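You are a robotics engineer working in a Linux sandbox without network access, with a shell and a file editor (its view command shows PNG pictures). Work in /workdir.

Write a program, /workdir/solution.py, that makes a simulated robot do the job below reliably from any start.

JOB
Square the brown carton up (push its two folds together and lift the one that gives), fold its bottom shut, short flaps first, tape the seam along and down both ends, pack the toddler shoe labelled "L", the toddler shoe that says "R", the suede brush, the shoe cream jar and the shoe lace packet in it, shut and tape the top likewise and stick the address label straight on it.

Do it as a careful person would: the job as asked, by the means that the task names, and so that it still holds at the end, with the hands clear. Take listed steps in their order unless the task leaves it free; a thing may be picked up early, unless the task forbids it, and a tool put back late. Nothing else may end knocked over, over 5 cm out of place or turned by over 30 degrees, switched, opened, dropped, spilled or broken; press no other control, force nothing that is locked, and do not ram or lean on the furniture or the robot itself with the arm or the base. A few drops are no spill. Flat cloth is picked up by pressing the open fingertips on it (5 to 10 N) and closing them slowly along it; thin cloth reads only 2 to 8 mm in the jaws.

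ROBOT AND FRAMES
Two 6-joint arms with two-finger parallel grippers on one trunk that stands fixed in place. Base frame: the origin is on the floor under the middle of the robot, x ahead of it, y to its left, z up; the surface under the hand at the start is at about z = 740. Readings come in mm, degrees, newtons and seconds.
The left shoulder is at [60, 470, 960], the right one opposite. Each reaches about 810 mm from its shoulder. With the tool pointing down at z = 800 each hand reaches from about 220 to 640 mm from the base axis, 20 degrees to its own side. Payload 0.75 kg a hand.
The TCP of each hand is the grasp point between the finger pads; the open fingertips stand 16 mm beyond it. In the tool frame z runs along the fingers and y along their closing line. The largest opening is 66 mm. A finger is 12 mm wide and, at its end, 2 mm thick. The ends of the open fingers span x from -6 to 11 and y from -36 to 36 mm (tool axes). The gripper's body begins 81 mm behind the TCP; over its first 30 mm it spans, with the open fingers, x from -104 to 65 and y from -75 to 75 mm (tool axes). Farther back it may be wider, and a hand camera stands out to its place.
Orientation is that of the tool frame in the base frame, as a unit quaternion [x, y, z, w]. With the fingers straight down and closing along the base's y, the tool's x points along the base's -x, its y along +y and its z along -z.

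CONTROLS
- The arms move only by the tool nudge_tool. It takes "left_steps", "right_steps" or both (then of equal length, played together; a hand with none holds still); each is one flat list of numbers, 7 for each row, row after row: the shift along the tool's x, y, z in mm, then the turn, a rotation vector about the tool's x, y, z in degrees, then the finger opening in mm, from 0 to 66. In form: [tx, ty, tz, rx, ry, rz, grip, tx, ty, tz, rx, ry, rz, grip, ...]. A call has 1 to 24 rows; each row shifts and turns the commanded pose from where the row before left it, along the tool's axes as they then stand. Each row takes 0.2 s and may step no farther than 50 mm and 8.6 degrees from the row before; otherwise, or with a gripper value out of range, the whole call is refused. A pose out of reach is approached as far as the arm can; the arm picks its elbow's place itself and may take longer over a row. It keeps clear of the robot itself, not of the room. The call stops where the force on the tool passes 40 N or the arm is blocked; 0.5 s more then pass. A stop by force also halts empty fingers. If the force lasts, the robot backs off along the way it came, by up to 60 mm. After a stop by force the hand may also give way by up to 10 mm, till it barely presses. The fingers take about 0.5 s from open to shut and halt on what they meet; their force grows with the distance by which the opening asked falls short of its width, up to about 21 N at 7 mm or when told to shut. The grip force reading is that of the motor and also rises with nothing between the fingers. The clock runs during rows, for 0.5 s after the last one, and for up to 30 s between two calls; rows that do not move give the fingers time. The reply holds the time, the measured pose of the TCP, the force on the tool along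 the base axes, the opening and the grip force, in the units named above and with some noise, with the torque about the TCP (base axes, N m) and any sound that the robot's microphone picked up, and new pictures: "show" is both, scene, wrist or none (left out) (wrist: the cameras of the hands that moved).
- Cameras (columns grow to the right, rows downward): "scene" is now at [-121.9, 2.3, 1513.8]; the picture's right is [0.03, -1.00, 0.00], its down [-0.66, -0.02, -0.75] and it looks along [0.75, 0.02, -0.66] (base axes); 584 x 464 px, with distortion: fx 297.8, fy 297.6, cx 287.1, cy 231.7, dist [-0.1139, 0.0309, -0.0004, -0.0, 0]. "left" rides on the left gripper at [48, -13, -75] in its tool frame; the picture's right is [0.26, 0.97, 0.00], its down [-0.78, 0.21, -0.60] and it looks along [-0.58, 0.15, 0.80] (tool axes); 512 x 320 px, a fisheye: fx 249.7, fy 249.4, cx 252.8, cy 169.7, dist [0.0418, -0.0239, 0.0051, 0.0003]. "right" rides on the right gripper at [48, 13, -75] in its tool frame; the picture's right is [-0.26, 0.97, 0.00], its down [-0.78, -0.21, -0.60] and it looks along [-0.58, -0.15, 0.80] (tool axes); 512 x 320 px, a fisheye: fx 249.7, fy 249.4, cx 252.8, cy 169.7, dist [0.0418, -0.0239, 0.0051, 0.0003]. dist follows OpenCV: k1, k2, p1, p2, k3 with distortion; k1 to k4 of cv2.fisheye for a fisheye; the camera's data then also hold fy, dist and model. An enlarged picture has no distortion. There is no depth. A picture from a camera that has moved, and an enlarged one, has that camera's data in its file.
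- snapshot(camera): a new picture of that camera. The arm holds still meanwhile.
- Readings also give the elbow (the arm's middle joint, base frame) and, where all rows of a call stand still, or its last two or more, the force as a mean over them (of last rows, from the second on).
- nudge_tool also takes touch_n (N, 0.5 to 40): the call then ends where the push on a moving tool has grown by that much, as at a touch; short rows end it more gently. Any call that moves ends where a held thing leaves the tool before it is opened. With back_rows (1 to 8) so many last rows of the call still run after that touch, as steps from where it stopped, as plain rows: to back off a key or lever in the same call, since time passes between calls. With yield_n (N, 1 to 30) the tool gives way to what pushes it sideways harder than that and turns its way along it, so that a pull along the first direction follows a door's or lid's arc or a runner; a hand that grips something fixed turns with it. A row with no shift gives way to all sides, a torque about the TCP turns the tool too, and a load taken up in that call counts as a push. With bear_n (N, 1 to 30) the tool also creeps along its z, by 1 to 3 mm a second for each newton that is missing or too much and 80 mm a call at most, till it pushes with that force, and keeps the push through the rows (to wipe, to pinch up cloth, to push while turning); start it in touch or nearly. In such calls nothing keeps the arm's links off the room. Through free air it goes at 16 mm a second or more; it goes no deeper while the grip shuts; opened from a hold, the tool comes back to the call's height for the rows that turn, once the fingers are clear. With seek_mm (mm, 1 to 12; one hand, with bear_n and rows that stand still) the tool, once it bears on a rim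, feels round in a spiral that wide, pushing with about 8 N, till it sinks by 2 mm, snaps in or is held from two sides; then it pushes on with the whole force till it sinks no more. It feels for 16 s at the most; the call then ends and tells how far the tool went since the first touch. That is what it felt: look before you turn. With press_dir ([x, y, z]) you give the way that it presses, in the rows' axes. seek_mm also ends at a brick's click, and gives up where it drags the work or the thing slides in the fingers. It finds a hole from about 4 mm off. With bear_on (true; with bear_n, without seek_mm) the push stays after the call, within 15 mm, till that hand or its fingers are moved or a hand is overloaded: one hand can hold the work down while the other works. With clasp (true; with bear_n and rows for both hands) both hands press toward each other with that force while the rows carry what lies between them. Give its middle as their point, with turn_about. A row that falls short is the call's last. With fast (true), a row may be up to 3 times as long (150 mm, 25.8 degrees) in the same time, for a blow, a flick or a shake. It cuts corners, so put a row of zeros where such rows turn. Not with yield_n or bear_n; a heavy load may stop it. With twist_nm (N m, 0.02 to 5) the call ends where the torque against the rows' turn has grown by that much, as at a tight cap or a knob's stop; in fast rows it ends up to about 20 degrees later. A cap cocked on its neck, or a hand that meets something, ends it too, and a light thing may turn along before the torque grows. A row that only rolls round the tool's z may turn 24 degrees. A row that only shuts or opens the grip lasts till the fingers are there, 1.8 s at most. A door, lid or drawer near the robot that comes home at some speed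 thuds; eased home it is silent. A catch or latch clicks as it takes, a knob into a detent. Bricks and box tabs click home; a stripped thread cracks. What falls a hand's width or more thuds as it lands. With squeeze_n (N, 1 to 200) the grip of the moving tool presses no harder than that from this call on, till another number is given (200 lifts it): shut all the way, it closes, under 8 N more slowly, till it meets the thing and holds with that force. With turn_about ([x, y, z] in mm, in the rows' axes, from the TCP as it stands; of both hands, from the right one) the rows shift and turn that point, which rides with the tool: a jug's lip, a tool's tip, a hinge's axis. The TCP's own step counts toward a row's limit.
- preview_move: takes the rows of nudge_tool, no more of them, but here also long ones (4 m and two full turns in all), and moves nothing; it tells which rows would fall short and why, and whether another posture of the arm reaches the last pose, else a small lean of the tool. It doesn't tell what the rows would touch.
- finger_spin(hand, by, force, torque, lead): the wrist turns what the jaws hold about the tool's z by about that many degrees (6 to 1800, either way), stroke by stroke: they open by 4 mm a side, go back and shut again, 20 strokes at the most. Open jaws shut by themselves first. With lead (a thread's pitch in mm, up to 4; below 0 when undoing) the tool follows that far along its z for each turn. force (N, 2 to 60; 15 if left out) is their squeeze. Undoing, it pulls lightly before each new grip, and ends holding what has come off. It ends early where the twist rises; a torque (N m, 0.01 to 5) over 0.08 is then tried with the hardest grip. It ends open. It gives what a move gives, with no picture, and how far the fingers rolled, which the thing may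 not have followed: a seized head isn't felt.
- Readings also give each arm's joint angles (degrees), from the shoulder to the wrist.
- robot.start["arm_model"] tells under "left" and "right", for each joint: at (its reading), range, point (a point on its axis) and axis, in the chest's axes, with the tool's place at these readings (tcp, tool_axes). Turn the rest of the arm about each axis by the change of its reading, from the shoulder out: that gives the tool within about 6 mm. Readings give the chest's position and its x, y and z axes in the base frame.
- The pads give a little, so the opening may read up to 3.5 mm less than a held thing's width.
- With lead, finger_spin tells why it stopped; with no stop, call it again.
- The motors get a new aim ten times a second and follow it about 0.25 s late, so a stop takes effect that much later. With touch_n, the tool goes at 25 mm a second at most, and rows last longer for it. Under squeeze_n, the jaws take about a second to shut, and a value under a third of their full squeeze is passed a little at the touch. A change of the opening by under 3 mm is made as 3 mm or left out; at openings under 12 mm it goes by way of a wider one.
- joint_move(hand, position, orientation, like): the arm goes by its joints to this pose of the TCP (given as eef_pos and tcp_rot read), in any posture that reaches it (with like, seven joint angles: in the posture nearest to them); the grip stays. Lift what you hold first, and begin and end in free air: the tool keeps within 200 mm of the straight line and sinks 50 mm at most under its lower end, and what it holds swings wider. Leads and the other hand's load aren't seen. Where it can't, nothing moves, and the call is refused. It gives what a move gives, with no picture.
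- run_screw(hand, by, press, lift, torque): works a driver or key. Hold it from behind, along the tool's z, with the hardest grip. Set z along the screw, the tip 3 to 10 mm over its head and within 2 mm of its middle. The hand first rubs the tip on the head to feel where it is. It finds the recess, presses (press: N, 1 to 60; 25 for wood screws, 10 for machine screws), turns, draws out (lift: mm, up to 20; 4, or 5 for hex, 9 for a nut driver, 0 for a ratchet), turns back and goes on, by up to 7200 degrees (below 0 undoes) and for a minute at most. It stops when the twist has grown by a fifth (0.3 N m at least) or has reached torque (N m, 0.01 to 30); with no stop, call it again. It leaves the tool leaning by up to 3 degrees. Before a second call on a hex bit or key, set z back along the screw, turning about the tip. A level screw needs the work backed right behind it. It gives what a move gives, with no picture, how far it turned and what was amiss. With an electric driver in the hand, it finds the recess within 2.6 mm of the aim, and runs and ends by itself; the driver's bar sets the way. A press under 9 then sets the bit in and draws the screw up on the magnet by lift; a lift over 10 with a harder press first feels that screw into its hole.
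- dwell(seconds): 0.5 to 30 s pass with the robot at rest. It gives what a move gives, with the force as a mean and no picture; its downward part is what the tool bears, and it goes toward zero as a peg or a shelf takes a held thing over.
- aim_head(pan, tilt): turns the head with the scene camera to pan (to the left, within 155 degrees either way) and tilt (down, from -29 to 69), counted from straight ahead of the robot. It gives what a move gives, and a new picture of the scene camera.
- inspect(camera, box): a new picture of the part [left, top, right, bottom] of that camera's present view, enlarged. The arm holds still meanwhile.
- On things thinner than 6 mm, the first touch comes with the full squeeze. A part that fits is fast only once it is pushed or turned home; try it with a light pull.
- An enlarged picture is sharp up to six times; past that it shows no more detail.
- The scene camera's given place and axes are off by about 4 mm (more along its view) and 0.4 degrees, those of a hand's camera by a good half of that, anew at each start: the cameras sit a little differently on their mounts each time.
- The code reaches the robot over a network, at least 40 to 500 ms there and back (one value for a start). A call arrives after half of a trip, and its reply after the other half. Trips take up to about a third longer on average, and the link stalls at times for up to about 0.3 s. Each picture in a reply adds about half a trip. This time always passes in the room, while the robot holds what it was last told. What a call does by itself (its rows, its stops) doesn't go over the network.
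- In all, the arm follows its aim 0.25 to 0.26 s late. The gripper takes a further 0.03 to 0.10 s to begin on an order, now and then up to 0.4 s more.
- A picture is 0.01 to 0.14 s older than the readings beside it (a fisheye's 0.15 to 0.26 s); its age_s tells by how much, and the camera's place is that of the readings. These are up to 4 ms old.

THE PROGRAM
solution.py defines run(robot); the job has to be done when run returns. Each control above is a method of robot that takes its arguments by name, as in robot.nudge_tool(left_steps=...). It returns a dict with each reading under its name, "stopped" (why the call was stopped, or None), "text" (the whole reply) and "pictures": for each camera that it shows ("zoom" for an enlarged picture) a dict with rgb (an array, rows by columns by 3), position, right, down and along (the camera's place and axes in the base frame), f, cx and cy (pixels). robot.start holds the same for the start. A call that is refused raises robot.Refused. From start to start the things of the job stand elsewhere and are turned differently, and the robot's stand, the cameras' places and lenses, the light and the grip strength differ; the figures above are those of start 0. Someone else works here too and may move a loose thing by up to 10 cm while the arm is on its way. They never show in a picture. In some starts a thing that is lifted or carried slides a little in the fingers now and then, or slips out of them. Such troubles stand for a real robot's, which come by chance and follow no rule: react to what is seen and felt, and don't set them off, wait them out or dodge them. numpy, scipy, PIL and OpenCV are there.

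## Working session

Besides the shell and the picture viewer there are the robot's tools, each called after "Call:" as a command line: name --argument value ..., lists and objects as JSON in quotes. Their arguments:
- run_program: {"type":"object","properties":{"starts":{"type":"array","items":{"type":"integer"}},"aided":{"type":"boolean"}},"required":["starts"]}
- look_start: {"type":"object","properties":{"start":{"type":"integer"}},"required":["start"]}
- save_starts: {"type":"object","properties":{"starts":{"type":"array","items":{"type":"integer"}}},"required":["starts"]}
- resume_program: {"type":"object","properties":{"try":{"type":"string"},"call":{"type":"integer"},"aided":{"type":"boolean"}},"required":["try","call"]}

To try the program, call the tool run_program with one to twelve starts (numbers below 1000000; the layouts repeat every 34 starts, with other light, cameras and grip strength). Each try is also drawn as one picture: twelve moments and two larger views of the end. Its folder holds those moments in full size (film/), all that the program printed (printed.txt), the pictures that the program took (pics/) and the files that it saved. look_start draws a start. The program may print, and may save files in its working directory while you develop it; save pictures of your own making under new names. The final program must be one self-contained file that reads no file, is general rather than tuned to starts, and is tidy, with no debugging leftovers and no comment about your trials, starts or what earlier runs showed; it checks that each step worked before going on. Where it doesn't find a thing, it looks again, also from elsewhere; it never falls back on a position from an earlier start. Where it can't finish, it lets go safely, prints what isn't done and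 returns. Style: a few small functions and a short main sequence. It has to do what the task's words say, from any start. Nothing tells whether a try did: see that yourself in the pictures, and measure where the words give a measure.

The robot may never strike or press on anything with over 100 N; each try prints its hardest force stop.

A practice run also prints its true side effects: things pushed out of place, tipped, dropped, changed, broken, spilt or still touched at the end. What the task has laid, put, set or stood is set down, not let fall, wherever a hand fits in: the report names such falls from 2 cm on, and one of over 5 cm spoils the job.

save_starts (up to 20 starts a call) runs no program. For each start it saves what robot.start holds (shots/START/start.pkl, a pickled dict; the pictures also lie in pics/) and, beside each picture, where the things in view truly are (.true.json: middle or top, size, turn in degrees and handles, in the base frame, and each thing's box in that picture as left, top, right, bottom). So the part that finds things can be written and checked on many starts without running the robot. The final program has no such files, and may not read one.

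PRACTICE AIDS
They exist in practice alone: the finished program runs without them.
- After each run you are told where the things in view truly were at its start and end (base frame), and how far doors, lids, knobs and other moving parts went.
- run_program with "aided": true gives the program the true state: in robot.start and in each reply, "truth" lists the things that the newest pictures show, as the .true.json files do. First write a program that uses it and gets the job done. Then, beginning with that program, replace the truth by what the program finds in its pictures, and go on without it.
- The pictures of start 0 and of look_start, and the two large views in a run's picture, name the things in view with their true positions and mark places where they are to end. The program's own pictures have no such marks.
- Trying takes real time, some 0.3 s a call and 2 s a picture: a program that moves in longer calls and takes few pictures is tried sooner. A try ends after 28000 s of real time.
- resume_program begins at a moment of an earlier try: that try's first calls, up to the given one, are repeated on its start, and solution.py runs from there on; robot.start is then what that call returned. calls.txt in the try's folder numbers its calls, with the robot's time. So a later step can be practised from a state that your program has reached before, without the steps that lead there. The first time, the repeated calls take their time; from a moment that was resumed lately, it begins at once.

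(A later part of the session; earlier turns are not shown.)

```bash
cd /workdir && cat src/b_rig.py src/c_view.py
```

```text
# ---------------------------------------------------------------- moving the arms

class Arm:
    """One arm: what it reads, what it was told, and how its true pose differs from the reading."""

    def __init__(self, hand, reply):
        self.hand, self.side = hand, SIDE[hand]
        self.zero, self.shift, self.mount = np.zeros(6), np.zeros(3), pose()
        self.drag, self.trim = np.zeros(6), np.zeros(6)
        self.grip, self.burden, self.cargo = 66.0, np.zeros(4), np.zeros((0, 3))
        self.read(reply)
        self.rebase()

    def read(self, reply):
        self.raw = pose(reply[self.hand + '_eef_pos'], Rotation.from_quat(reply[self.hand + '_tcp_rot']).as_matrix())
        self.joints = np.delete(reply[self.hand + '_joint angles'], 2)
        self.width = reply[self.hand + '_gripper_width']

    def rebase(self):
        self.sent, self.aim, self.q = self.raw, self.tcp, self.joints.copy()

    def error(self, q):
        """What turns a pose as read at the joint angles q into the true one."""
        return shifted(arm_frames(self.side, q + self.zero)[-1], self.shift) @ inv(arm_frames(self.side, q)[-1])

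    @property
    def tcp(self):
        return self.error(self.joints) @ self.raw

    def solve(self, t):
        qs = [q - self.zero for q in postures(self.side, shifted(t, -self.shift))]
        if not qs or joint_room(nearest(qs, self.q)) < 0:
            raise Trouble(f'a place is out of reach of the {self.hand} arm')
        return nearest(qs, self.q)

    def whirls(self, t):
        """Whether the step to t turns a joint too far for one row, as it does near a straight wrist."""
        return np.abs(self.solve(t) - self.q).max() > 16 and gap(self.aim, t) + size(twist(self.aim, t)) > 0.5

    def lead(self, t):
        """The pose to ask for so that the soft joints, with their friction and load, come to rest at t."""
        q = self.solve(t)
        self.drag = np.clip(self.drag + (q - self.q) / 0.4, -1, 1)
        self.trim = self.trim * np.exp(-np.abs(q - self.q).max() / 15)
        self.q, self.aim = q, t
        f = arm_frames(self.side, q)
        held = torques(self.side, f, self.burden[:3], -UP * self.burden[3])
        load = held[1] + sum(m * size(f[i][:2, 3] - f[0][:2, 3]) for i, m in ((2, 0.0085), (4, 0.0060), (6, 0.0045)))
        friction = vec(0.13, 0.58 + 0.09 * load, 0.42 + 0.15 * held[2], 0.05, 0.3, 0.15)
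        sag = vec(0, 0.28 + 0.18 * load, 0.25, 0, 0.05, 0) + held * vec(0, 0.06, 0.25, 1.2, 1.1, 5.5)
        return arm_frames(self.side, q - sag + friction * self.drag + self.trim)[-1]

    def pushing(self, t, force, where=(0, 0, 16)):
        """The pose to aim at so that the hand, held up at t, pushes with that force."""
        q = self.solve(t) + self.zero
        give = torques(self.side, arm_frames(self.side, q), where, force) * vec(0.3, 0.15, 0.2, 0.8, 0.6, 3.5)
        return shifted(arm_frames(self.side, q + give)[-1], self.shift)

    def rows_to(self, goal, n):
        rows = []
        for k in range(n, 0, -1):
            step = blend(self.sent, goal, 1 / k)
            rows.append([*(inv(self.sent) @ step)[:3, 3], *twist(self.sent, step), self.grip])
            self.sent = step
        return np.round(rows, 4).tolist()

    def clearance(self, q, blocks):
        f = arm_frames(self.side, q + self.zero)
        hand = at(f[6], np.vstack([hand_points(self.grip), self.cargo]))
        forearm = np.linspace(f[2][:3, 3], f[4][:3, 3], 7)
        return min(distance(hand, blocks + arm_boxes(self.side, q)[:2]), distance(forearm, blocks) - 45)


def route(arm, goal, blocks):
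    """Joint angles to pass through, in straight lines of joint space, so that the arm keeps clear of the blocks."""
    reach = vec(9, 9, 7, 3, 4, 2)
    span = lambda a, b: size((a - b) * reach)
    ends = [(q, arm.clearance(q, blocks) - 4) for q in (arm.joints, goal)]

    def free(a, b):
        way = np.linspace(a, b, 2 + int(span(a, b) / 25))
        way = np.random.default_rng(0).permutation(way)
        return all(arm.clearance(q, blocks) > min(35, *(c + 0.12 * span(q, e) for e, c in ends)) for q in way)

    if free(arm.joints, goal):
        return [goal]
    rng, trees = np.random.default_rng(1), ([[arm.joints]], [[goal]])
    for n in range(600):
        via = arm.joints + rng.uniform() * (goal - arm.joints) + rng.normal(0, 60 + n, 6) / reach
        via = np.clip(via, LIMITS[0] + vec(12, 12, 43, 12, 12, 12), LIMITS[1] - vec(12, 12, 40, 12, 12, 12))
        ways = [min(tree, key=lambda way: span(way[-1], via)) + [via] for tree in trees]
        joined = [free(*way[-2:]) for way in ways]
        if all(joined):
            return ways[0][1:] + ways[1][-2::-1]
        for tree, way, ok in zip(trees, ways, joined):
            tree += [way] * ok
    raise Trouble(f'the {arm.hand} arm finds no free way')


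class Rig:
    """The robot, with what is known of the things on the table."""

    def __init__(self, robot):
        self.robot = robot
        self.arms = {hand: Arm(hand, robot.start) for hand in SIDE}
        self.left, self.right = self.arms.values()
        self.blocks, self.heard = {}, []
        self.head_mount, self.overview = pose(), None

    def call(self, control, **args):
        try:
            reply = getattr(self.robot, control)(**args)
        except self.robot.Refused as refusal:
            raise Trouble(f'{control} was refused: {refusal}')
        if 'left_eef_pos' in reply:
            for arm in self.arms.values():
                arm.read(reply)
        self.heard.append(str(reply.get('heard')))
        if reply.get('stopped'):
            for arm in self.arms.values():
                arm.rebase()
            raise Trouble(reply['stopped'])
        return reply

    def move(self, speed=150, spin=40, grip=None, rest=0, **paths):
        """Leads one hand or both through poses; grip is one opening or one for each hand."""
        paths = {self.arms[hand]: [p] if isinstance(p, np.ndarray) else p for hand, p in paths.items()}
        for arm in paths if grip is not None else []:
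            arm.grip = grip[arm.hand] if isinstance(grip, dict) else grip
        steps = [[arm.aim for arm in paths]]
        for k in range(max(map(len, paths.values()))):
            legs = [(a, p[min(k, len(p) - 1)]) for a, p in zip(steps[-1], paths.values())]
            n = 1 + int(max(max(gap(a, b) / min(speed / 5, 35), size(twist(a, b)) / min(spin / 5, 6.5)) for a, b in legs) - 1e-6)
            steps += [[blend(a, b, (i + 1) / n) for a, b in legs] for i in range(n)]
        rows, steps = {arm.hand + '_steps': [] for arm in paths}, steps[1:] + steps[-1:] * rest
        try:
            while steps:
                if any(arm.whirls(t) for arm, t in zip(paths, steps[0])):
                    steps.insert(0, [blend(arm.aim, t, 0.5) for arm, t in zip(paths, steps[0])])
                    continue
                goals = {arm: arm.lead(t) for arm, t in zip(paths, steps.pop(0))}
                n = 1 + int(max(max(gap(arm.sent, t) / 48, size(twist(arm.sent, t)) / 8.4) for arm, t in goals.items()))
                for arm, t in goals.items():
                    rows[arm.hand + '_steps'] += arm.rows_to(t, n)
        except Trouble:
            for arm in paths:
                self.swing(arm.hand, arm.joints)
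            raise
        for k in range(0, len(next(iter(rows.values()))), 24):
            self.call('nudge_tool', **{name: sum(r[k:k + 24], []) for name, r in rows.items()})

    def settle(self, *hands, tries=2):
        """Takes out what is left between aim and pose in free air."""
        for _ in range(tries):
            off = [arm for arm in map(self.arms.get, hands) if gap(arm.tcp, arm.aim) > 1.5]
            for arm in off:
                arm.trim = arm.trim + np.clip(0.9 * (arm.q - arm.solve(arm.tcp)), -2, 2)
            if off:
                self.move(rest=1, **{arm.hand: arm.aim for arm in off})

    def jaws(self, hand, width):
        self.move(grip=width, rest=2, **{hand: self.arms[hand].aim})
        return self.arms[hand].width

    def swing(self, hand, q):
        arm = self.arms[hand]
        arm.q, arm.trim, arm.drag = q, np.zeros(6), np.sign(np.round(q - arm.joints))
        arm.sent = arm.lead(shifted(arm_frames(arm.side, q + arm.zero)[-1], arm.shift))
        self.call('joint_move', hand=hand, position=arm.sent[:3, 3].tolist(), like=np.insert(q, 2, 0).tolist(),
                  orientation=Rotation.from_matrix(arm.sent[:3, :3]).as_quat().tolist())

    def obstacles(self, hand):
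        other = self.right if hand == 'left' else self.left
        return FIXTURES + sum(self.blocks.values(), []) + arm_boxes(other.side, other.joints + other.zero, other.width)

    def go(self, hand, path, grip=None):
        """Takes the hand round all that is known to the start of the path, in the posture that suits the whole path."""
        arm = self.arms[hand]
        found = [(r, track[0] - arm.zero, track) for r, track in tracks(arm.side, [shifted(t, -arm.shift) for t in path])]
        if not found:
            raise Trouble(f'a place is out of reach of the {hand} arm')
        _, goal, _ = min(found, key=lambda f: np.abs(f[1] - arm.joints).max() + np.abs(f[2][:, 3]).mean() + 30 * max(0, 12 - f[0]))
        start = arm.joints
        for via in route(arm, goal, self.obstacles(hand)):
            for q in straight_parts(arm.side, start, via):
                self.swing(hand, q)
            start = via
        if grip is not None:
            arm.grip = grip

    def park(self, *hands):
        for hand in hands:
            self.go(hand, [point((300, 490 * SIDE[hand], 1060), 0, 80)])

    def snap(self, hand):
        arm = self.arms[hand]
        view = View(self.call('nudge_tool', show='wrist', **{hand + '_steps': [0] * 6 + [arm.grip]})['pictures'][hand])
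        view.pose = arm.error(arm.joints) @ view.pose @ arm.mount
        hide_fingers(view, arm.side, arm.width)
        return view

    def zoom(self, centre, half):
        """The scene camera's view of what lies within half of centre."""
        high, wide = self.overview.rgb.shape[:2]
        reach = min(half * self.overview.f[1] / size(centre - self.overview.pose[:3, 3]), high / 2 - 1) * vec(wide / high, 1)
        middle = np.clip(self.overview.project(centre)[0], reach, (wide, high) - reach)
        view = View(self.call('inspect', camera='scene', box=[int(v) for v in (*middle - reach, *middle + reach)])['pictures']['zoom'])
        view.pose = view.pose @ self.head_mount
        for arm in self.arms.values():
            for frame, half in arm_boxes(arm.side, arm.joints + arm.zero, arm.width):
                view.hide(at(frame, shell(-half - 4, half + 4, 999)))
        return view


def straight_parts(side, a, b):
    """Splits a joint move till the tool keeps near the straight line of each part, as joint_move demands."""
    way = np.array([arm_frames(side, q)[-1][:3, 3] for q in np.linspace(a, b, 7)])
    if np.linalg.norm(way - np.linspace(way[0], way[-1], 7), axis=1).max() < 150 and way[:, 2].min() > way[[0, -1], 2].min() - 30:
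        return [b]
    return straight_parts(side, a, (a + b) / 2) + straight_parts(side, (a + b) / 2, b)


# ---------------------------------------------------------------- pictures

class View:
    """A picture with its camera's model."""

    def __init__(self, picture):
        self.rgb = np.ascontiguousarray(picture['rgb'])
        self.f, self.c = vec(picture['f'], picture.get('fy', picture['f'])), vec(picture['cx'], picture['cy'])
        self.fisheye, self.dist = picture.get('model') == 'fisheye', vec(*picture.get('dist', np.zeros(5)))
        self.pose = pose(picture['position'], Rotation.from_matrix(np.c_[picture['right'], picture['down'], picture['along']]).as_matrix())
        self.hidden = np.zeros(self.rgb.shape[:2], np.uint8)

    def hide(self, points):
        """Marks what lies behind the hull of these points as not seen."""
        points = points[at(inv(self.pose), points)[:, 2] > 5]
        if len(points) > 2:
            cv2.fillConvexPoly(self.hidden, cv2.convexHull(self.project(points).clip(-9999, 9999).astype(np.int32)), 1)

    def sample(self, image, pixels):
        """The image's values at these pixels; NaN where it shows nothing of the scene."""
        u, v = np.moveaxis(pixels, -1, 0)
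        seen = map_coordinates(self.hidden, [v, u], order=0, cval=1) == 0
        return np.where(seen, map_coordinates(image, [v, u], order=1), np.nan)

    def project(self, points):
        p, k = at(inv(self.pose), np.atleast_2d(points)), self.dist
        if self.fisheye:
            r = np.hypot(p[:, 0], p[:, 1]) + 1e-9
            a = np.arctan2(r, p[:, 2])
            xy = p[:, :2] * (a * np.polyval([*k[3::-1], 1], np.minimum(a, 1.5) ** 2) / r)[:, None]
        else:
            x, y = (p[:, :2] / np.maximum(p[:, 2:], 1e-3)).T
            r2 = np.minimum(x * x + y * y, 4)
            g = np.polyval([k[4], k[1], k[0], 1], r2)
            xy = np.c_[x * g + 2 * k[2] * x * y + k[3] * (r2 + 2 * x * x), y * g + k[2] * (r2 + 2 * y * y) + 2 * k[3] * x * y]
        return xy * self.f + self.c

    def flat(self, image, frame, xs, ys):
        """An image of this view as it falls on the xy plane of frame: rows follow xs and columns ys."""
        gx, gy = np.meshgrid(xs, ys, indexing='ij')
        u, v = self.project(at(frame, np.c_[gx.ravel(), gy.ravel(), np.zeros(gx.size)])).astype(np.float32).T
        return cv2.remap(image, u.reshape(gx.shape), v.reshape(gx.shape), cv2.INTER_LINEAR)

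    def colour(self, hues, saturation, value, ramp=1e-3):
        """Where the hue (-60 to 300) lies in that range and saturation and value (0 to 1) are at least those."""
        h, s, v = cv2.split(cv2.cvtColor(cv2.GaussianBlur(self.rgb, (0, 0), 0.7).astype(np.float32) / 255, cv2.COLOR_RGB2HSV))
        h = (h + 60) % 360 - 60
        return np.clip((s - saturation) / ramp, 0, 1) * ((h >= hues[0]) & (h <= hues[1]) & (v >= value))


def likely_places(view, image, shape, window, yaws, step=4):
    """Poses within the window (x from, to, y from, to) where the image fills the shape's outline and not a ring round it, best first."""
    body = np.vstack(shape)
    level = move_by(z=TABLE + (body[:, 2].min() + body[:, 2].max()) / 2)
    eye = at(inv(level), view.pose[:3, 3]) - (np.mean(window[:2]), np.mean(window[2:]), 0)
    far = np.linalg.norm(body[:, :2], axis=1).max()
    ring = max(3, int(far / 7 / step))
    n = int((far + np.ptp(body[:, 2])) / step) + ring
    xs, ys = (np.arange(low - n * step, high + n * step, step) for low, high in (window[:2], window[2:]))
    plan = view.flat(np.where(view.hidden, 0, image - 0.2).astype(np.float32), level, xs, ys)
    found = []
    for yaw in yaws:
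        inside = np.zeros((2 * n + 1, 2 * n + 1), np.float32)
        for part in shape:
            rays = at(inv(level) @ spot(0, 0, yaw), part) - eye
            shadow = eye - rays * eye[2] / rays[:, 2:]
            cv2.fillConvexPoly(inside, cv2.convexHull((16 * (shadow[:, 1::-1] / step + n)).astype(np.int32)), 1, shift=4)
        round_it = cv2.dilate(inside, None, iterations=ring) - inside
        score = cv2.matchTemplate(plan, inside / inside.sum() - round_it / round_it.sum(), cv2.TM_CCORR)
        for _ in range(4):
            i, j = np.unravel_index(score.argmax(), score.shape)
            found.append((float(score[i, j]), spot(xs[i + n], ys[j + n], yaw)))
            cv2.circle(score, (int(j), int(i)), int(far / step), -1, -1)
    places = []
    for score, t in sorted(found, key=lambda f: -f[0]):
        if all(gap(t, other) > 0.7 * far for _, other in places):
            places.append((score, t))
    return places


def find_edges(view, image, points, outer, reach, least, either=False):
    """Searches from the points toward the outer points and back, within reach mm, for where the image falls off most, or changes either way.

    Gives the pixels found, the directions across the edge, and which of the points have an edge."""
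    pixels = view.project(points)
    across = view.project(outer[0]) - pixels
    along = view.project(outer[1]) - pixels
    normal = along[:, ::-1] * (1, -1) / np.linalg.norm(along, axis=1, keepdims=True)
    normal *= np.sign((normal * across).sum(1, keepdims=True))
    reach = np.maximum(reach * view.f[0] / np.linalg.norm(points - view.pose[:3, 3], axis=1), 1.5)[:, None]
    s = np.arange(-reach.max() - 2, reach.max() + 2.1, 0.5)
    profile = view.sample(image, pixels[:, None] + s[:, None] * normal[:, None])
    s, fall = s[2:-2], np.nan_to_num(profile[:, :-4] - profile[:, 4:])
    fall = abs(fall) if either else fall
    peak = (fall * np.clip(1 - 0.5 * (s / reach) ** 2, 0, None) * (abs(s) <= reach)).argmax(1)
    best = fall[np.arange(len(peak)), peak]
    weight = np.clip(fall - 0.6 * best[:, None], 0, None) * (abs(s - s[peak][:, None]) < 2.2) + 1e-9
    return pixels + normal * ((weight * s).sum(1) / weight.sum(1))[:, None], normal, best > least


def misfit(view, points, edges):
    pixels, normal, found = edges
    return ((view.project(points) - pixels) * normal).sum(1)[found]


def improve(residual, z, noise, rounds=3):
    """Robust least squares from z on, for parameters that are scaled to be about 0 +- 1 beforehand."""
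    for _ in range(rounds):
        r = residual(z)
        slope = np.array([(residual(z + 0.01 * d) - r) / 0.01 for d in np.eye(len(z))]).reshape(len(z), -1)
        weighted = slope / (noise ** 2 + 2 * r ** 2)
        z = z - np.linalg.solve(weighted @ slope.T + np.eye(len(z)), weighted @ r + z)
    return z
```

```bash
cd /workdir && cat src/d_cal.py src/e_things.py src/f_carton.py
```

```text
# ---------------------------------------------------------------- the flat carton, and what it tells of arms and cameras

CARD = (22, 48), 0.22, 0.3


def lens(side):
    """The hand camera in the tool frame."""
    return move_by(48, -13 * side, -75) @ turn(UP, 90 - 15 * side) @ turn(AHEAD, -36.7)


def hide_fingers(view, side, width):
    tool = view.pose @ inv(lens(side))
    for s in (1, -1):
        view.hide(at(tool, np.vstack([np.linspace((x * 9, s * (width / 2 + y * 5 - 3), 19), (x * 24, s * (width / 2 + y * 45 - 3), -75), 12)
                                      for x in (-1, 1) for y in (0, 1)])))


def flat_edges():
    """Points on the upper flaps' edges of the flat carton, the way out at each, and which of them belong to its outline."""
    rows = []
    for s in (1, -1):
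        rows += [(s * 136.9, y, s, 0, 1) for y in np.linspace(-280, -60, 12)]
        rows += [(s * x, y, 0, out, outline) for x in np.linspace(60, 120, 5)
                 for y, out, outline in ((-287.1, -1, 1), (117.5, 1, 1), (-52.8, 1, 0), (-47.2, -1, 0))]
    rows += [(129.5, y, 1, 0, 2) for y in np.linspace(-40, 110, 8)] + [(-129.5, y, -1, 0, 2) for y in np.linspace(-40, 110, 8)]
    x, y, dx, dy, outline = np.transpose(rows)
    return np.c_[x, y, np.interp(y, (-50, 120), (13.7, 7.7))], np.c_[dx, dy, 0 * x], outline


def match_flat(view, flat, reach):
    points, out, outline = flat_edges()
    outer = at(flat, points + out), at(flat, points + np.cross(UP, out))
    clear = at(flat, points)[:, 0] > (215 if view.fisheye else 255)
    if reach > 6:
        pixels, normal, found = find_edges(view, cv2.GaussianBlur(view.colour(*CARD), (0, 0), 1), at(flat, points), outer, reach, 0.4)
        return pixels, normal, found & clear & (outline > 0)
    pixels, normal, found = find_edges(view, cv2.GaussianBlur(view.rgb[..., 0] / 255, (0, 0), 0.6), at(flat, points), outer, reach, 0.07)
    return pixels, normal, found & clear & (outline < 2)


def calibrate(rig, flat, shots):
    """Fits the joints' zeros, the cameras' mounts and the flat carton's pose to pictures of it: (arm or None, joints, view)."""
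    spread = np.r_[np.tile(np.r_[[0.5] * 3, [2.5] * 3, [1.5] * 6, [0.2] * 3], 2), 3, 3, 4, [0.3] * 3, 30, 30, 5]
    given = [view.pose for _, _, view in shots]
    mount = lambda x: pose(x[:3], from_rotvec(x[3:]))
    home, points = vec(10, 0, 105, 0, 75, 0), flat_edges()[0]

    def apply(z):
        x = z * spread
        for arm, y in zip(rig.arms.values(), (x[:15], x[15:30])):
            arm.zero, arm.mount = y[:6], mount(y[9:])
            arm.shift = y[6:9] + (arm_frames(arm.side, home)[-1] - arm_frames(arm.side, home + y[:6])[-1])[:3, 3]
        rig.head_mount = mount(x[30:36])
        for (arm, joints, view), t in zip(shots, given):
            view.pose = arm.error(joints) @ t @ arm.mount if arm else t @ rig.head_mount
        return flat @ move_by(*x[36:38]) @ turn(UP, x[38])

    def residual(z):
        placed = at(apply(z), points)
        return np.concatenate([misfit(view, placed, e) for (_, _, view), e in zip(shots, edges)])

    z = np.zeros(len(spread))
    for reach in (45, 25, 12, 5, 3, 2):
        edges = [match_flat(view, apply(z), reach) for _, _, view in shots]
        z = improve(residual, z, reach / 3)
    rig.debug = z * spread, residual(z), edges
    return apply(z)


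def peering(side, target, far, hand):
    """The hand, turned as it is, at the place from which its camera sees the target that far off, above the fingers."""
    return shifted(hand, target - at(hand @ lens(side), (0, -0.2 * far, far)))


def looking(side, target, far, az, el, roll):
    return peering(side, target, far, point((0, 0, 0), bearing(target - shoulder(side)) + az * side, el, roll * side))


def find_flat(rig):
    outline = [prism(oblong(272, 405, 0, -85), 12)]
    score, flat = likely_places(rig.overview, rig.overview.colour(*CARD), outline, (220, 620, -120, 330), range(-27, 37, 3), 5)[0]
    expect(score > 0.4, 'the flat carton is not to be seen')
    return flat


def survey_flat(rig, flat):
    """Looks at the flat carton with all three cameras, from wrist postures that differ widely."""
    shots = [(None, None, rig.zoom(at(flat, (0, -85, 10)), 240))]
    for hand, side in SIDE.items():
        for az, el, roll in ((0, 88, 0), (-30, 70, 70), (10, 52, 140), (30, 70, -70), (-10, 52, -140)):
            poses = (looking(side, at(flat, (0, y * side - 85, 12)), 240, az, el - lower, roll) for y in (40, 90, 140) for lower in (0, 12, 24))
            for t in list(filter(lambda t: room(side, [t]) > 8 and t[2, 3] > 855, poses))[:1]:
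                rig.go(hand, [t])
                shots.append((rig.arms[hand], rig.arms[hand].joints, rig.snap(hand)))
        rig.park(hand)
    return calibrate(rig, flat, shots)


# ---------------------------------------------------------------- finding the loose things

def prism(outline, *heights):
    return np.array([(x, y, z) for x, y in outline for z in heights], float)


def circle(x, y, r):
    return [(x + r * cos(a), y + r * sin(a)) for a in range(0, 360, 15)]


def oblong(length, width, x=0, y=0):
    return list(product((x - length / 2, x + length / 2), (y - width / 2, y + width / 2)))


SOLE = [(x, s * y) for x, y in ((-65, 4), (-60, 14), (-50, 20), (-35, 22), (25, 28), (45, 24), (58, 14), (65, 4)) for s in (1, -1)]
UPPER_OF_SHOE = [(x, s * y, z) for x, y, z in ((-62, 4, 43), (-55, 12, 43), (-35, 17, 41), (10, 12, 43), (38, 12, 32), (60, 6, 20)) for s in (1, -1)]
SHAPES = {'shoe': [np.vstack([prism(SOLE, 1, 12), UPPER_OF_SHOE])],
          'brush': [np.vstack([prism(oblong(94, 33), 14, 27), prism(oblong(86, 26), 4)])],
          'jar': [prism(circle(0, 0, 26), 1, 38)],
          'packet': [prism(oblong(75, 40), 0, 22)],
          'gun': [prism(circle(37, 9, 55), 5, 52), prism(oblong(125, 19, -89.5, -17), 12, 45)],
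          'label': [prism(oblong(114, 76), 75)]}


def stands_out(view, near):
    """How much each pixel differs from the grey table round that place: 0 for the table or a shadow, 1 for a thing."""
    rgb = cv2.GaussianBlur(view.rgb, (0, 0), 0.6).astype(np.float32) + 8
    round_it = view.project(np.c_[near[:2] + shell((-130, -130, 0), (130, 130, 0), 12)[:, :2], np.full(1058, TABLE)])
    samples = np.array([view.sample(rgb[..., c], round_it) for c in range(3)]).T
    samples = samples[np.isfinite(samples[:, 0])]
    if len(samples) < 20:
        return np.zeros(rgb.shape[:2], np.float32)
    vivid = np.ptp(samples, axis=1) / samples.max(1) + samples.max(1) / 400
    ratio = rgb / np.median(samples[vivid <= np.percentile(vivid, 40)], axis=0).astype(np.float32)
    return np.tanh(1.6 * np.ptp(ratio, axis=2) + 0.7 * np.clip(ratio.mean(2) - 1.5, 0, None))


def silhouette(view, points, step=7):
    """Points along the outline that this convex body shows, with the way out and the way along at each."""
    eye, middle = view.pose[:3, 3], points.mean(0)
    rays = at(inv(pose(eye, Rotation.align_vectors([middle - eye], [UP])[0].as_matrix())), points)
    hull = points[cv2.convexHull((1000 * rays[:, :2] / rays[:, 2:]).astype(np.float32), returnPoints=False)[:, 0]]
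    rows = [(a + (b - a) * s, (b - a) / size(b - a)) for a, b in zip(hull, np.roll(hull, -1, 0))
            for n in [1 + int(size(b - a) / step)] for s in (np.arange(n) + 0.5) / n]
    on, along = np.array(rows).transpose(1, 0, 2)
    return on, (on + 0.05 * (on - middle), on + along)


def fit_shape(view, image, shape, guess, reaches=(12, 7, 4, 3), least=0.18):
    """The pose near the guess at which the shape's outline lies on the image's edges, and the share of it that does."""
    placed = lambda z: guess @ move_by(*z[:2] * 25) @ turn(UP, z[2] * 15)
    z = np.zeros(3)
    for reach in reaches:
        outlines = [silhouette(view, at(placed(z), part)) for part in shape]
        edges = [find_edges(view, image, on, outer, reach, least) for on, outer in outlines]
        own = [at(inv(placed(z)), on) for on, _ in outlines]
        residual = lambda z: np.concatenate([misfit(view, at(placed(z), p), e) for p, e in zip(own, edges)])
        scale = view.f[0] / gap(view.pose, guess)
        z = improve(residual, z, scale * reach / 2.5, rounds=2)
    seen = sum(np.isfinite(view.sample(image, view.project(on))).sum() for on, _ in outlines)
    return placed(z), (np.abs(residual(z)) < 2.5 * scale).sum() / max(seen, 0.6 * sum(map(len, own)))


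def likeness(view, kind, near):
    """How much each pixel looks like a part of that kind of thing, and an image whose edges are its outline."""
    if kind == 'label':
        white, scale = cv2.GaussianBlur(view.rgb.min(2).astype(np.float32) / 255, (0, 0), 0.6), view.f[0] / size(near - view.pose[:3, 3])
        plain = cv2.morphologyEx(white, cv2.MORPH_CLOSE, np.ones((1 + 2 * int(4 * scale),) * 2))
        return np.tanh((plain - cv2.GaussianBlur(plain, (0, 0), 14 * scale)) / 0.03) * np.clip(2 * plain, 0, 1), 5 * plain
    apart = stands_out(view, near)
    red, teal = view.colour((-30, 17), 0.25, 0.1), view.colour((120, 220), 0.2, 0.1)
    if kind == 'gun':
        return np.maximum(view.colour((-30, 45), 0.25, 0.2), 0.6 * apart), apart + view.rgb[..., 0] / 255
    return {'jar': teal, 'packet': red}.get(kind, apart * (1 - red) * (1 - teal)), apart


def heel_dark(view, shoe):
    """How much darker a shoe is over its opening than at the like place toward its toe."""
    grey = view.rgb.mean(2)
    shade = lambda s: np.nanmean(np.r_[128, view.sample(grey, view.project(at(shoe, shell((s * -42, -5, 39), (s * -16, 5, 40), 4))))])
    return (shade(-1) - shade(1)) / (shade(-1) + shade(1))


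def find(view, kind, window):
    """The poses of things of that kind in the window, the surest first."""
    like, edges = likeness(view, kind, vec(np.mean(window[:2]), np.mean(window[2:]), TABLE))
    yaws = {'jar': [0], 'gun': range(-48, 49, 6), 'label': range(-60, 61, 6)}.get(kind, range(0, 360 if kind == 'shoe' else 180, 12))
    found = []
    for fill, guess in likely_places(view, like, SHAPES[kind], window, yaws)[:5]:
        guesses = [guess, guess @ turn(UP, 180)] if kind == 'shoe' else [guess]
        fits = [fit_shape(view, edges, SHAPES[kind], g) for g in guesses]
        place, share = max(fits, key=lambda f: heel_dark(view, f[0]))
        sure = fill * share * (np.clip(2 * heel_dark(view, place), 0, 1) if kind == 'shoe' else 1)
        LOG.append((kind, fill, share, sure, place))
        if sure > SURE[kind]:
            found.append((sure, place))
    return [place for _, place in sorted(found, key=lambda f: -f[0])]


def find_placard(view):
    """The foot of the leaflet that stands at the back of the table."""
    foot = [prism([(0, -215), (0, 215), (130, 250), (130, -250)], 0)]
    return likely_places(view, stands_out(view, vec(600, 0, TABLE)), foot, (560, 860, -200, 260), range(-20, 21, 2), 5)[0][1]
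LOG = []
SURE = dict.fromkeys(SHAPES, 0.1)


# ---------------------------------------------------------------- the carton

LYING = move_by(z=88.5) @ turn(LEFT, -90)
ON_FLAPS, UPRIGHT, LID = 137, 52, 54
FAR, NEAR = 270, 90


def hinge(wall, angle):
    """The frame of an upper flap, x out of its outer face and z along it; a wall is named by the way it faces."""
    return turn(UP, wall) @ pose((120, 0, 47) if wall % 180 else (85, 0, 50.5)) @ turn(LEFT, -angle)


def on_flap(wall, angle, up, along=0, off=5):
    return at(hinge(wall, angle), (off, along, up))


def panels(frame, upper, lower, shear=0):
    """Each wall with its two flaps, as boxes; the frame is the carton's middle, with x across the seam and y along it."""
    parts = []
    for wall, high, low in zip((0, 90, 180, 270), upper, lower):
        out, half, length = (120, 85, 82.5) if wall % 180 else (85, 120, 86.4)
        pivot = move_by(-85, 120 * sin(wall))
        side = frame @ (pivot @ turn(UP, shear) @ inv(pivot) if wall % 180 else move_by(y=170 * sin(shear) * (wall == 0)))
        parts.append(box(side @ turn(UP, wall), (out, -half - 2, -50.5), (out + 3.5, half + 2, 50.5)))
        for flap in (hinge(wall, high), turn(UP, wall) @ turn(AHEAD, 180) @ turn(UP, -wall) @ hinge(wall, low)):
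            parts.append(box(side @ flap, (0, 2.8 - half, 0), (3.5, half - 2.8, length)))
    return parts


def corners(boxes, step=999):
    return np.vstack([at(frame, shell(-half, half, step)) for frame, half in boxes])


def flat_box(flat):
    return box(flat, (-137, -290, 0), (137, 120, 14))


def flaps(right=0, near=0, left=0, far=0):
    return vec(left, near, right, far)


SHUT = flaps(90, 90, 90, 90)


def cardness(view):
    return cv2.GaussianBlur(view.colour((18, 52), 0.18, 0.1, 0.2), (0, 0), 0.8)


def covered(eye, points, boxes, beyond=-5):
    """Which of the points, carried that far along their rays, lie behind one of the boxes."""
    frames, halves = map(np.array, zip(*boxes))
    start = ((eye - frames[:, None, :3, 3]) @ frames[:, :3, :3])
    far = np.linalg.norm(points - eye, axis=1)
    ray = ((points - eye) / far[:, None]) @ frames[:, :3, :3] + 1e-9
    ends = np.sort([(s * (halves[:, None] - 0.3) - start) / ray for s in (1, -1)], axis=0)
    return ((ends[0].max(2) < ends[1].min(2)) & (ends[0].max(2) < far + beyond)).any(0)


def free_edges(view, boxes, depth):
    """The points in sight on the panels' outlines that have nothing within depth behind them, those beside them, and their panels."""
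    outlines = [silhouette(view, corners([part]), 10) for part in boxes]
    on, out, along = (np.vstack(part) for part in zip(*((on, *outer) for on, outer in outlines)))
    owner, eye = np.repeat(range(len(boxes)), [len(on) for on, _ in outlines]), view.pose[:3, 3]
    across = np.cross(along - on, on - eye)
    across *= np.sign((across * (out - on)).sum(1, keepdims=True)) / np.linalg.norm(across, axis=1, keepdims=True)
    free = ~covered(eye, on, boxes) & ~covered(eye, on + 4 * across, boxes, depth) & np.isfinite(view.sample(view.hidden * 1.0, view.project(on)))
    return on[free], (out[free], along[free]), owner[free]


class Carton:
    """Where the squared carton is on the table, which way up, and how its walls and flaps stand."""

    def __init__(self, place, attitude, upper, lower):
        self.place, self.attitude, self.upper, self.lower, self.shear = place, attitude, upper, lower, -1.0

    @property
    def frame(self):
        return self.place @ self.attitude

    def boxes(self, z=np.zeros(8)):
        frame = self.place @ move_by(*z[:2] * 20) @ turn(UP, z[2] * 8) @ self.attitude
        return panels(frame, self.upper + 3 * z[4:], self.lower, self.shear + 3 * z[3])

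    def match(self, view, image, reach, depth):
        """Moves it so that its free edges lie on those of the image, and gives the share of them that do."""
        boxes = self.boxes()
        on, outer, owner = free_edges(view, boxes, depth)
        own = np.einsum('nij,nj->ni', np.array([inv(frame) for frame, _ in boxes])[owner], np.c_[on, np.ones(len(on))])
        edges = find_edges(view, image, on, outer, reach, 0.1, either=depth < 99)
        residual = lambda z: misfit(view, np.einsum('nij,nj->ni', np.array([f for f, _ in self.boxes(z)])[owner, :3], own), edges)
        scale = view.f[0] / gap(view.pose, self.frame)
        z = improve(residual, np.zeros(8), scale * reach / 1.5, rounds=2)
        share = (np.abs(residual(z)) < 2.5 * scale).sum() / max(len(on), 40)
        self.place, self.upper, self.shear = self.place @ move_by(*z[:2] * 20) @ turn(UP, z[2] * 8), self.upper + 3 * z[4:], self.shear + 3 * z[3]
        return share

    def find(self, view, reach):
        """Fits it to the view, within reach of where it was, and notes how well its edges agree: 1 at best."""
        brown = cardness(view)
        light = np.log(cv2.GaussianBlur(view.rgb[..., 0] + np.float32(25), (0, 0), 1)) + brown / 2
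        x, y = self.place[:2, 3]
        shape = [at(inv(self.place), corners([part])) for part in self.boxes()]
        turns = yaw_of(self.place) + np.arange(-reach // 12, reach // 12 + 1) * 3
        self.place = likely_places(view, brown, shape, (x - reach, x + reach, y - reach, y + reach), turns, 5)[0][1]
        for reach in (16, 12, 8):
            self.match(view, brown, reach, 999)
        inner = [self.match(view, light, reach, 12) for reach in (8, 5, 3, 2)][-1]
        self.agreement = (inner + Carton.match(copy(self), view, brown, 4, 999)) / 2
        return self
```

```bash
cd /workdir && cat src/g_fold.py src/h_tape.py
```

```text
# ---------------------------------------------------------------- squaring the carton and standing it up

def both(poses):
    return {hand: poses(side) for hand, side in SIDE.items()}


def on_flat(flat, side, h):
    tip = at(flat, (0, 180 * side - 85, 11 + h))
    return point(tip, bearing(tip - shoulder(side)), 80)


def slide_flat(rig, flat, goal):
    """Draws the flat carton over the table under two fingertips."""
    way = densely([flat, goal], 2 + int(gap(flat, goal) / 30))
    for hand, side in SIDE.items():
        rig.go(hand, [on_flat(flat, side, 70)] + [on_flat(f, side, 0) for f in way], grip=0)
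    rig.move(**both(lambda s: on_flat(flat, s, 15)))
    rig.settle(*SIDE)
    rig.move(speed=45, rest=1, **{hand: [arm.pushing(on_flat(f, arm.side, 0), -5 * UP) for f in way] for hand, arm in rig.arms.items()})
    rig.move(**both(lambda s: on_flat(goal, s, 90)))


def at_left_fold(flat, a, out=0):
    """The left fingertips against the fold, and then up the wall and leaning back as it is raised by a."""
    share = np.interp(a, (44, 84), (0, 1))
    return flat @ point((-10, 121 + out - 30 * share * cos(a) + 2 * share, 30 * share), -90, 66 - 18 * share, -90)


def at_right_fold(flat, a, out=0):
    """The open right hand with its lower fingertip on the fold, the wall raised by a."""
    tip = (-10, -118 - 170 * cos(a) - 5.5 * sin(a) - out, max(168 * sin(a) - 4, 9.5))
    return flat @ point(tip, 90 - 40 * sin(a), 74 - 19 * sin(a), 90 - 40 * sin(a)) @ move_by(y=30)


def on_tube(flat, h=0):
    return flat @ point((0, 20, 177 + h), -60, 64)


def lift_fold(rig, flat, force):
    """Pushes the two folds together and lifts the right one; the right hand ends astride the corner, pressing the tube down.

    The left fingertips stand on the table, for the carton only gives if they meet its lower layer."""
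    left, right, inward, flat = rig.left, rig.right, flat[:3, 1], flat @ move_by(y=4)
    angles = [0, 0, 4, 8, 12, 16] + list(range(24, 89, 8)) + [90]
    rig.go('left', [raised(at_left_fold(flat, 0), 80)] + [at_left_fold(flat, a) for a in angles], grip=0)
    rig.go('right', [raised(at_right_fold(flat, 0, 13), 80)] + [at_right_fold(flat, a) for a in angles], grip=60)
    rig.move(left=raised(at_left_fold(flat, 0), 15), right=raised(at_right_fold(flat, 0, 13), 15))
    rig.settle(*SIDE)
    rig.move(left=raised(at_left_fold(flat, 0), -3), right=at_right_fold(flat, 0, 13), speed=35, rest=1)
    table = left.tcp[2, 3] - left.aim[2, 3] - 3.5
    rig.settle('right')
    squeeze = inward * np.interp(angles, (10, 24, 48), (force, 7, 1.5))[:, None] * (np.arange(len(angles)) > 0)[:, None]
    stop = [left.pushing(raised(at_left_fold(flat, a), table), -f) for a, f in zip(angles, squeeze)]
    arc = [right.pushing(at_right_fold(flat, a), f) for a, f in zip(angles, squeeze)]
    apart = lambda: size(at(left.tcp, (0, 0, 16)) - at(right.tcp, (0, -30, 16)))
    rig.move(left=stop[:2], right=arc[:2], speed=25)
    flat_span = apart()
    rig.move(left=stop[2:8], right=arc[2:8], speed=35)
    if apart() > flat_span - 4.5:
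        rig.move(left=stop[7::-1], right=arc[7::-1] + [at_right_fold(flat, 0, 13)], speed=50)
        raise Trouble('the folds do not give')
    rig.move(left=stop[8:], right=arc[8:], speed=70)
    astride = raised(at_right_fold(flat, 90), -8)
    rig.move(right=[astride, right.pushing(astride, -12 * UP, (0, 30, 16))], speed=30, rest=1)
    rig.move(left=[at_left_fold(flat, 90, 20), raised(at_left_fold(flat, 90, 70), 120)])


def take_over(rig, flat):
    """The left hand presses the tube down and frees the right one."""
    rig.go('left', [on_tube(flat, 70), on_tube(flat)], grip=0)
    rig.move(left=on_tube(flat, 14))
    rig.settle('left')
    rig.move(left=rig.left.pushing(on_tube(flat), -16 * UP), speed=30, rest=1)
    rig.move(right=[raised(at_right_fold(flat, 90, 12), 10), raised(at_right_fold(flat, 90, 110), 40)], speed=80)


def lying_short(flat, side):
    """The way of a fingertip that folds a short bottom flap of the lying tube."""
    def finger(a):
        tip = on_flap(90 * side, a, np.interp(a, (30, 105), (66, 60)), side * np.interp(a, (15, 85), (-10, 25)), 6)
        return flat @ point(at(LYING, tip), -side * np.interp(a, (0, 105), (80, 56)), np.interp(a, (15, 85), (28, 17)), -30 * side)
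    return [shifted(finger(-15), flat[:3, 1] * 40 * side + UP * 50)] + [finger(a) for a in range(-15, 106, 10)]


def fold_lying(rig, flat, hand):
    way = lying_short(flat, SIDE[hand])
    rig.go(hand, way, grip=0)
    rig.move(**{hand: way[1]})
    rig.settle(hand)
    rig.move(speed=55, rest=8, **{hand: way[2:]})
    rig.move(**{hand: [way[8], way[4], way[2], shifted(way[2], flat[:3, 1] * 60 * SIDE[hand] + UP * 140)]})


PINCH = point((86.75, -20, 95), -90, 65)


def raising(flat, goal):
    """The carton's poses from lying to standing on its top flaps, a little over the goal."""
    way = []
    for s in np.linspace(0, 1, 13):
        tipped = blend(flat, goal, s ** 1.5) @ turn(LEFT, -90 * max(0, 1 - 1.2 * s))
        lowest = at(tipped, shell((-88.5, -123, -ON_FLAPS), (88.5, 123, 0), 999))[:, 2].min()
        way.append(raised(tipped, TABLE + min(200 * s, 20) - lowest))
    return way


def before_flap(flat):
    pinch = flat @ LYING @ PINCH
    return [raised(back(pinch, 72), 70), raised(back(pinch, 72), 5), raised(back(pinch, 58), 5)]


def stand_up(rig, flat, goal):
    """Pinches the upper long flap and stands the tube on its top flaps, bottom up."""
    way = [t @ PINCH for t in raising(flat, goal)]
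    rig.park('right')
    rig.go('left', before_flap(flat) + way, grip=40)
    rig.move(left=before_flap(flat))
    rig.settle('left')
    rig.move(left=way[0])
    rig.settle('left')
    expect(1 < rig.jaws('left', 0) < 8, 'the long flap is not in the fingers')
    rig.move(left=way[1:], speed=100)
    rig.settle('left')
    rig.move(left=raised(goal, -4) @ PINCH, speed=40, rest=2)
    rig.jaws('left', 30)
    rig.move(left=[back(rig.left.aim, 80), shifted(back(rig.left.aim, 80), vec(0, 150, 30))])


# ---------------------------------------------------------------- shutting the flaps that point up

def on_short(work, side, a):
    """The right fingertip on the far short flap, the left one on the near flap."""
    tip = on_flap(NEAR if side > 0 else FAR, a, np.interp(a, (60, 120), (66, 58)), -40 * side)
    lean = (-60, np.interp(a, (35, 110), (45, 58)), -90) if side > 0 else (-10, np.interp(a, (35, 110), (56, 68)))
    return work @ point(tip, *lean)


def sink_shorts(rig, work, start):
    """Folds both short flaps at once, so that the carton stays put, and well past level, so that they spring back less."""
    angles = np.linspace(start - 18, 124, 14)
    for hand, side in SIDE.items():
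        rig.go(hand, [raised(back(on_short(work, side, angles[0]), 30), 20)] + [on_short(work, side, a) for a in angles], grip=0)
    rig.move(**both(lambda s: on_short(work, s, angles[0])))
    rig.settle(*SIDE)
    rig.move(speed=50, rest=15, **both(lambda s: [on_short(work, s, a) for a in angles]))
    rig.move(speed=90, **both(lambda s: [back(on_short(work, s, 100), 25), back(on_short(work, s, 60), 60)]))
    rig.move(**both(lambda s: shifted(rig.arms['left' if s > 0 else 'right'].aim, 110 * s * work[:3, 0] + 20 * UP)))


def wedge(work, s, h, lean=0):
    return work @ move_by(-15, s, 47 + h) @ turn(AHEAD, -lean) @ point((0, 0, 0), 180, 75)


def on_long_edge(work, side, a, press=14):
    """A finger's flank on the edge of a long flap."""
    tip = on_flap(90 - 90 * side, a, 86.4, 82 if side < 0 else 45, 2) + UP * (8 - press)
    lean = (25, np.interp(a, (15, 55, 95), (10, 24, 40))) if side < 0 else (190, np.interp(a, (15, 90), (10, 22)), 180)
    return back(work @ point(tip, *lean), -20)


def fold_right_long(rig, work):
    """The left hand's open fingers hold both short flaps down till the right long flap is over them."""
    edge = lambda a, press=14: on_long_edge(work, -1, a, press)
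    way = [wedge(work, 90, 150, 30), wedge(work, 10, 60, 14), wedge(work, 0, 15)]
    rig.go('right', [raised(back(edge(0), 90), 50), edge(0, -15)] + [edge(a) for a in range(0, 96, 10)], grip=0)
    rig.go('left', way + [wedge(work, 0, -35)], grip=66)
    rig.move(left=way)
    rig.settle('left')
    rig.move(left=wedge(work, 0, -34), speed=35)
    rig.move(right=edge(0, -15))
    rig.settle('right')
    rig.move(right=[edge(a) for a in (0, 5, 10, 15, 22, 30, 38, 45)], speed=35)
    rig.jaws('left', 20)
    rig.move(left=way[::-1] + [shifted(way[0], work[:3, 0] * 200)])
    rig.move(right=[edge(a) for a in range(55, 96, 10)], speed=45, rest=5)
    rig.move(right=[edge(70, -10), edge(50, -30)])


def fold_left_long(rig, work):
    """Folds the left long flap down beside the right one; the left hand stays on both."""
    hold = lambda a, h=0: work @ point(on_flap(180, a, 58, 45) + UP * h, 25, 45)
    edge = lambda a, press=14: on_long_edge(work, 1, a, press)
    rig.go('left', [raised(back(edge(0), 90), 50), edge(0, -15)] + [edge(a) for a in range(0, 91, 10)], grip=0)
    rig.move(right=[raised(rig.right.aim, 25), hold(40, 45)])
    rig.move(left=edge(0, -15), right=hold(40, 15))
    rig.settle(*SIDE)
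    rig.move(right=[hold(a) for a in range(40, 91, 10)] + [hold(90, -10)], speed=45)
    rig.move(left=[edge(a) for a in (0, 5, 10, 15, 22, 30, 38, 45, 60, 75, 90)], speed=35, rest=1)
    away = back(raised(rig.right.aim, 40), 60)
    rig.move(right=[away, shifted(away, vec(-20, -120, 20))])


def turned(work, goal, a):
    """The line between the two hands, on the way of turning the carton over."""
    middle = blend(work, pose((*goal[:2, 3], work[2, 3]), goal[:3, :3]), np.interp(a, (20, 140), (0, 1)))
    return raised(middle, np.interp(a, (0, 12, 40, 140, 168, 180), (0, 45, 72, 72, 30, -9)) - 28)


def clasp(work, goal, side, a, out=0):
    if side < 0:
        return turned(work, goal, a) @ point((-88.5 - out, 0, 12), 0, 28)
    return turned(work, goal, a) @ turn(AHEAD, a) @ point((88.5 + out, 0, 0), 180, np.interp(a, (0, 90, 180), (17, 0, -13)), 180)


def turn_over(rig, work, goal):
    """The open left hand rolls the carton over, against the right fingertips as a pivot."""
    hands = lambda a, out, h=0: both(lambda s: raised(clasp(work, goal, s, a, out), h))
    angles = [0, 4, 8, 12] + list(range(20, 165, 10)) + [168, 174, 180]
    for hand, side in SIDE.items():
        rig.go(hand, [hands(0, 50, 130)[hand], hands(0, 25)[hand]] + [hands(a, 0)[hand] for a in angles], grip=66 * (side > 0))
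    rig.move(**hands(0, 20))
    rig.settle(*SIDE)
    rig.move(speed=25, rest=1, **hands(0, -12))
    rig.move(speed=70, spin=30, **both(lambda s: [clasp(work, goal, s, a, -12) for a in angles[1:]]))
    rig.move(speed=30, rest=1, **hands(180, -12, -20))
    rig.move(speed=40, **hands(180, 25, -16))
    rig.move(**hands(180, 60, 160))


# ---------------------------------------------------------------- the tape gun

GUN_HIGH, ROLLER, GUN_LEAN = 29, vec(142, -51.5, -1), 55
GUN_POINTS = np.vstack([prism(circle(36, 7.5, 55), -25, 25), prism(circle(*ROLLER[:2], 11), -28, 28), shell((-153, -25, -19), (-27, -5, 17))])
OVER_FAR_END = (-150, 40, -8)
FAR_END = [(-150, -13, -22), (-82, -13, -22), (-82, 9, -22)]
FAR_CORNER = [(-138, -5, -12), (-132, 22, 4), (-100, 18, 11)]
NEAR_END = [(126, 4, 30), (148, 8, 50), (145, -14, 76), (110, -14, 76), (109, -26, 73), (108, -40, 70)]
CUT = [(140, -44, 64), (138, -44, 32), (165, -10, 25), (150, 60, 15), (60, 70, 10)]


def gun_boxes(gun):
    roll = [box(gun @ move_by(36, 7.5) @ turn(UP, a), (-52, -24, -29), (52, 24, 26)) for a in (0, 45, 90, 135)]
    return roll + [box(gun, (-153, -27, -29), (-20, -5, 18)), box(gun, (30, -63, -29), (153, -10, 29))]


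def on_gun(lean=GUN_LEAN, roll=180):
    """The hand on the handle, in the gun's frame."""
    return point((-47 + 16 * cos(lean), -15, -1 - 16 * sin(lean)), 0, lean, roll)


def gun_at(work, s, h, tilt):
    """The gun with its roller s along the seam and h over it, its nose tilted from straight down toward the far end."""
    return work @ move_by(0, s, LID + h) @ turn(AHEAD, -tilt) @ turn(UP, 180) @ turn(LEFT, 90) @ pose(-ROLLER)


def on_nose(gun, tip=0, yaw=0, pull=0):
    """The gun turned by yaw about its nose, drawn back by pull and tipped up on it."""
    nose = vec(148, -52, -GUN_HIGH)
    return gun @ pose(nose) @ turn(UP, yaw) @ move_by(-pull) @ turn(LEFT, tip) @ pose(-nose)


def tipping(gun):
    return [on_nose(gun, a, 0, 230 * (1 - cos(a))) for a in range(0, 57, 4)]


def carrying(gun, work):
    start, end = tipping(gun)[-1], gun_at(work, *OVER_FAR_END)
    return [raised(start, 25), raised(blend(start, end, 0.5), 25), end]


def gun_round(gun, work):
    """All that the gun goes through, from the table to the near end of the seam."""
    keys = FAR_END[:1] + [(0, 0, 12), NEAR_END[3]]
    return tipping(gun) + densely(carrying(gun, work) + [gun_at(work, *key) for key in keys])


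def shifting(gun, goal):
    """The hand's way as it draws the gun over the table on its nose."""
    way = [gun] + [on_nose(t, 3) for t in densely([gun, goal], 5)] + [goal]
    return [t @ on_gun(85, 0) for t in way]


def ready_place(rig, gun, work):
    """Where the gun had best lie to be picked up: where it is, unless the wrist cannot follow it from there."""
    def eases(place):
        yield room(-1, [t @ on_gun() for t in gun_round(place, work)]) + 4
        yield 15 if place is gun else room(-1, shifting(gun, place)) + 4
        way = densely([gun, place]) + tipping(place)[::2] + densely(carrying(place, work))
        yield distance(np.vstack([at(t, GUN_POINTS) for t in way]), [STAND] + sum(rig.blocks.values(), [])) + 6
    return best_place([(0, gun)] + [(7 + abs(yaw) / 8 + pull / 40, on_nose(gun, 0, yaw, pull))
                                    for yaw, pull in product(range(-32, 17, 8), range(0, 161, 40))], eases)


def grasp_gun(rig, way):
    """Takes the handle in a posture that suits the hand's whole way."""
    rig.go('right', [back(way[0], 90)] + way, grip=50)
    rig.move(right=back(way[0], 52))
    rig.settle('right')
    rig.move(right=way[0], speed=60)
    rig.settle('right')
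    expect(17 < rig.jaws('right', 0) < 27, 'the handle of the tape gun is not in the fingers')


def let_gun_go(rig):
    rig.jaws('right', 45)
    rig.move(right=back(rig.right.aim, 100))


def shift_gun(rig, gun, goal):
    way = shifting(gun, goal)
    grasp_gun(rig, way)
    rig.move(right=way, speed=70, spin=20, rest=1)
    let_gun_go(rig)


def take_gun(rig, gun, work):
    """Tips the gun up on its nose before lifting it, so that it does not pivot in the fingers."""
    grasp_gun(rig, [t @ on_gun() for t in gun_round(gun, work)])
    rig.move(right=[t @ on_gun() for t in tipping(gun)], speed=80, spin=25)
    rig.right.burden = vec(*at(inv(on_gun()), (25, 0, -4)), 4)
    rig.move(right=[t @ on_gun() for t in carrying(gun, work)], speed=100, spin=30)
    rig.settle('right')


def put_gun(rig, gun, work, hold):
    above, halfway, end = (t @ hold for t in carrying(gun, work))
    rig.move(right=[raised(end, 20), halfway, above], speed=120, spin=35)
    rig.settle('right')
    rig.move(right=tipping(gun)[-1] @ hold, speed=50)
    rig.right.burden = np.zeros(4)
    rig.move(right=[t @ hold for t in tipping(gun)[::-1]], speed=80, spin=25, rest=1)
    let_gun_go(rig)


def roll_tape(rig, work, hold):
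    """Rolls the tape up the far end, along the seam and down the near end, and tears it off over the blade."""
    arm, heard = rig.right, []

    def roll(keys, speed=40, force=0):
        rig.heard.clear()
        way = [arm.pushing(gun_at(work, *key) @ hold, -force * UP, at(inv(hold), ROLLER)) for key in keys]
        rig.move(right=way, speed=speed, spin=25, rest=1)
        heard.append(' '.join(rig.heard).replace('None', '') + '/%.1f' % arm.width)

    beside = lambda h: work @ point((55, -10, LID + h), 185, 30, 180)
    roll(FAR_END[:1], 80)
    rig.settle('right')
    roll(FAR_END[1:2])
    roll(FAR_END[2:], 30)
    roll(FAR_CORNER, 60)
    roll([(s, 11, 12) for s in (-98, -70, -45, -15)], force=13)
    rig.move(left=[raised(rig.left.aim, 35), beside(25)])
    rig.move(left=beside(-14), speed=40)
    roll([(s, 11, 12) for s in (15, 45, 75, 112)], force=13)
    roll(NEAR_END[:3], 60)
    roll(NEAR_END[3:4])
    roll(NEAR_END[4:], 30)
    roll(CUT[:2], 50)
    roll(CUT[2:], 90)
    rig.move(left=[beside(40), shifted(beside(120), 140 * work[:3, 0])])
    return heard
```

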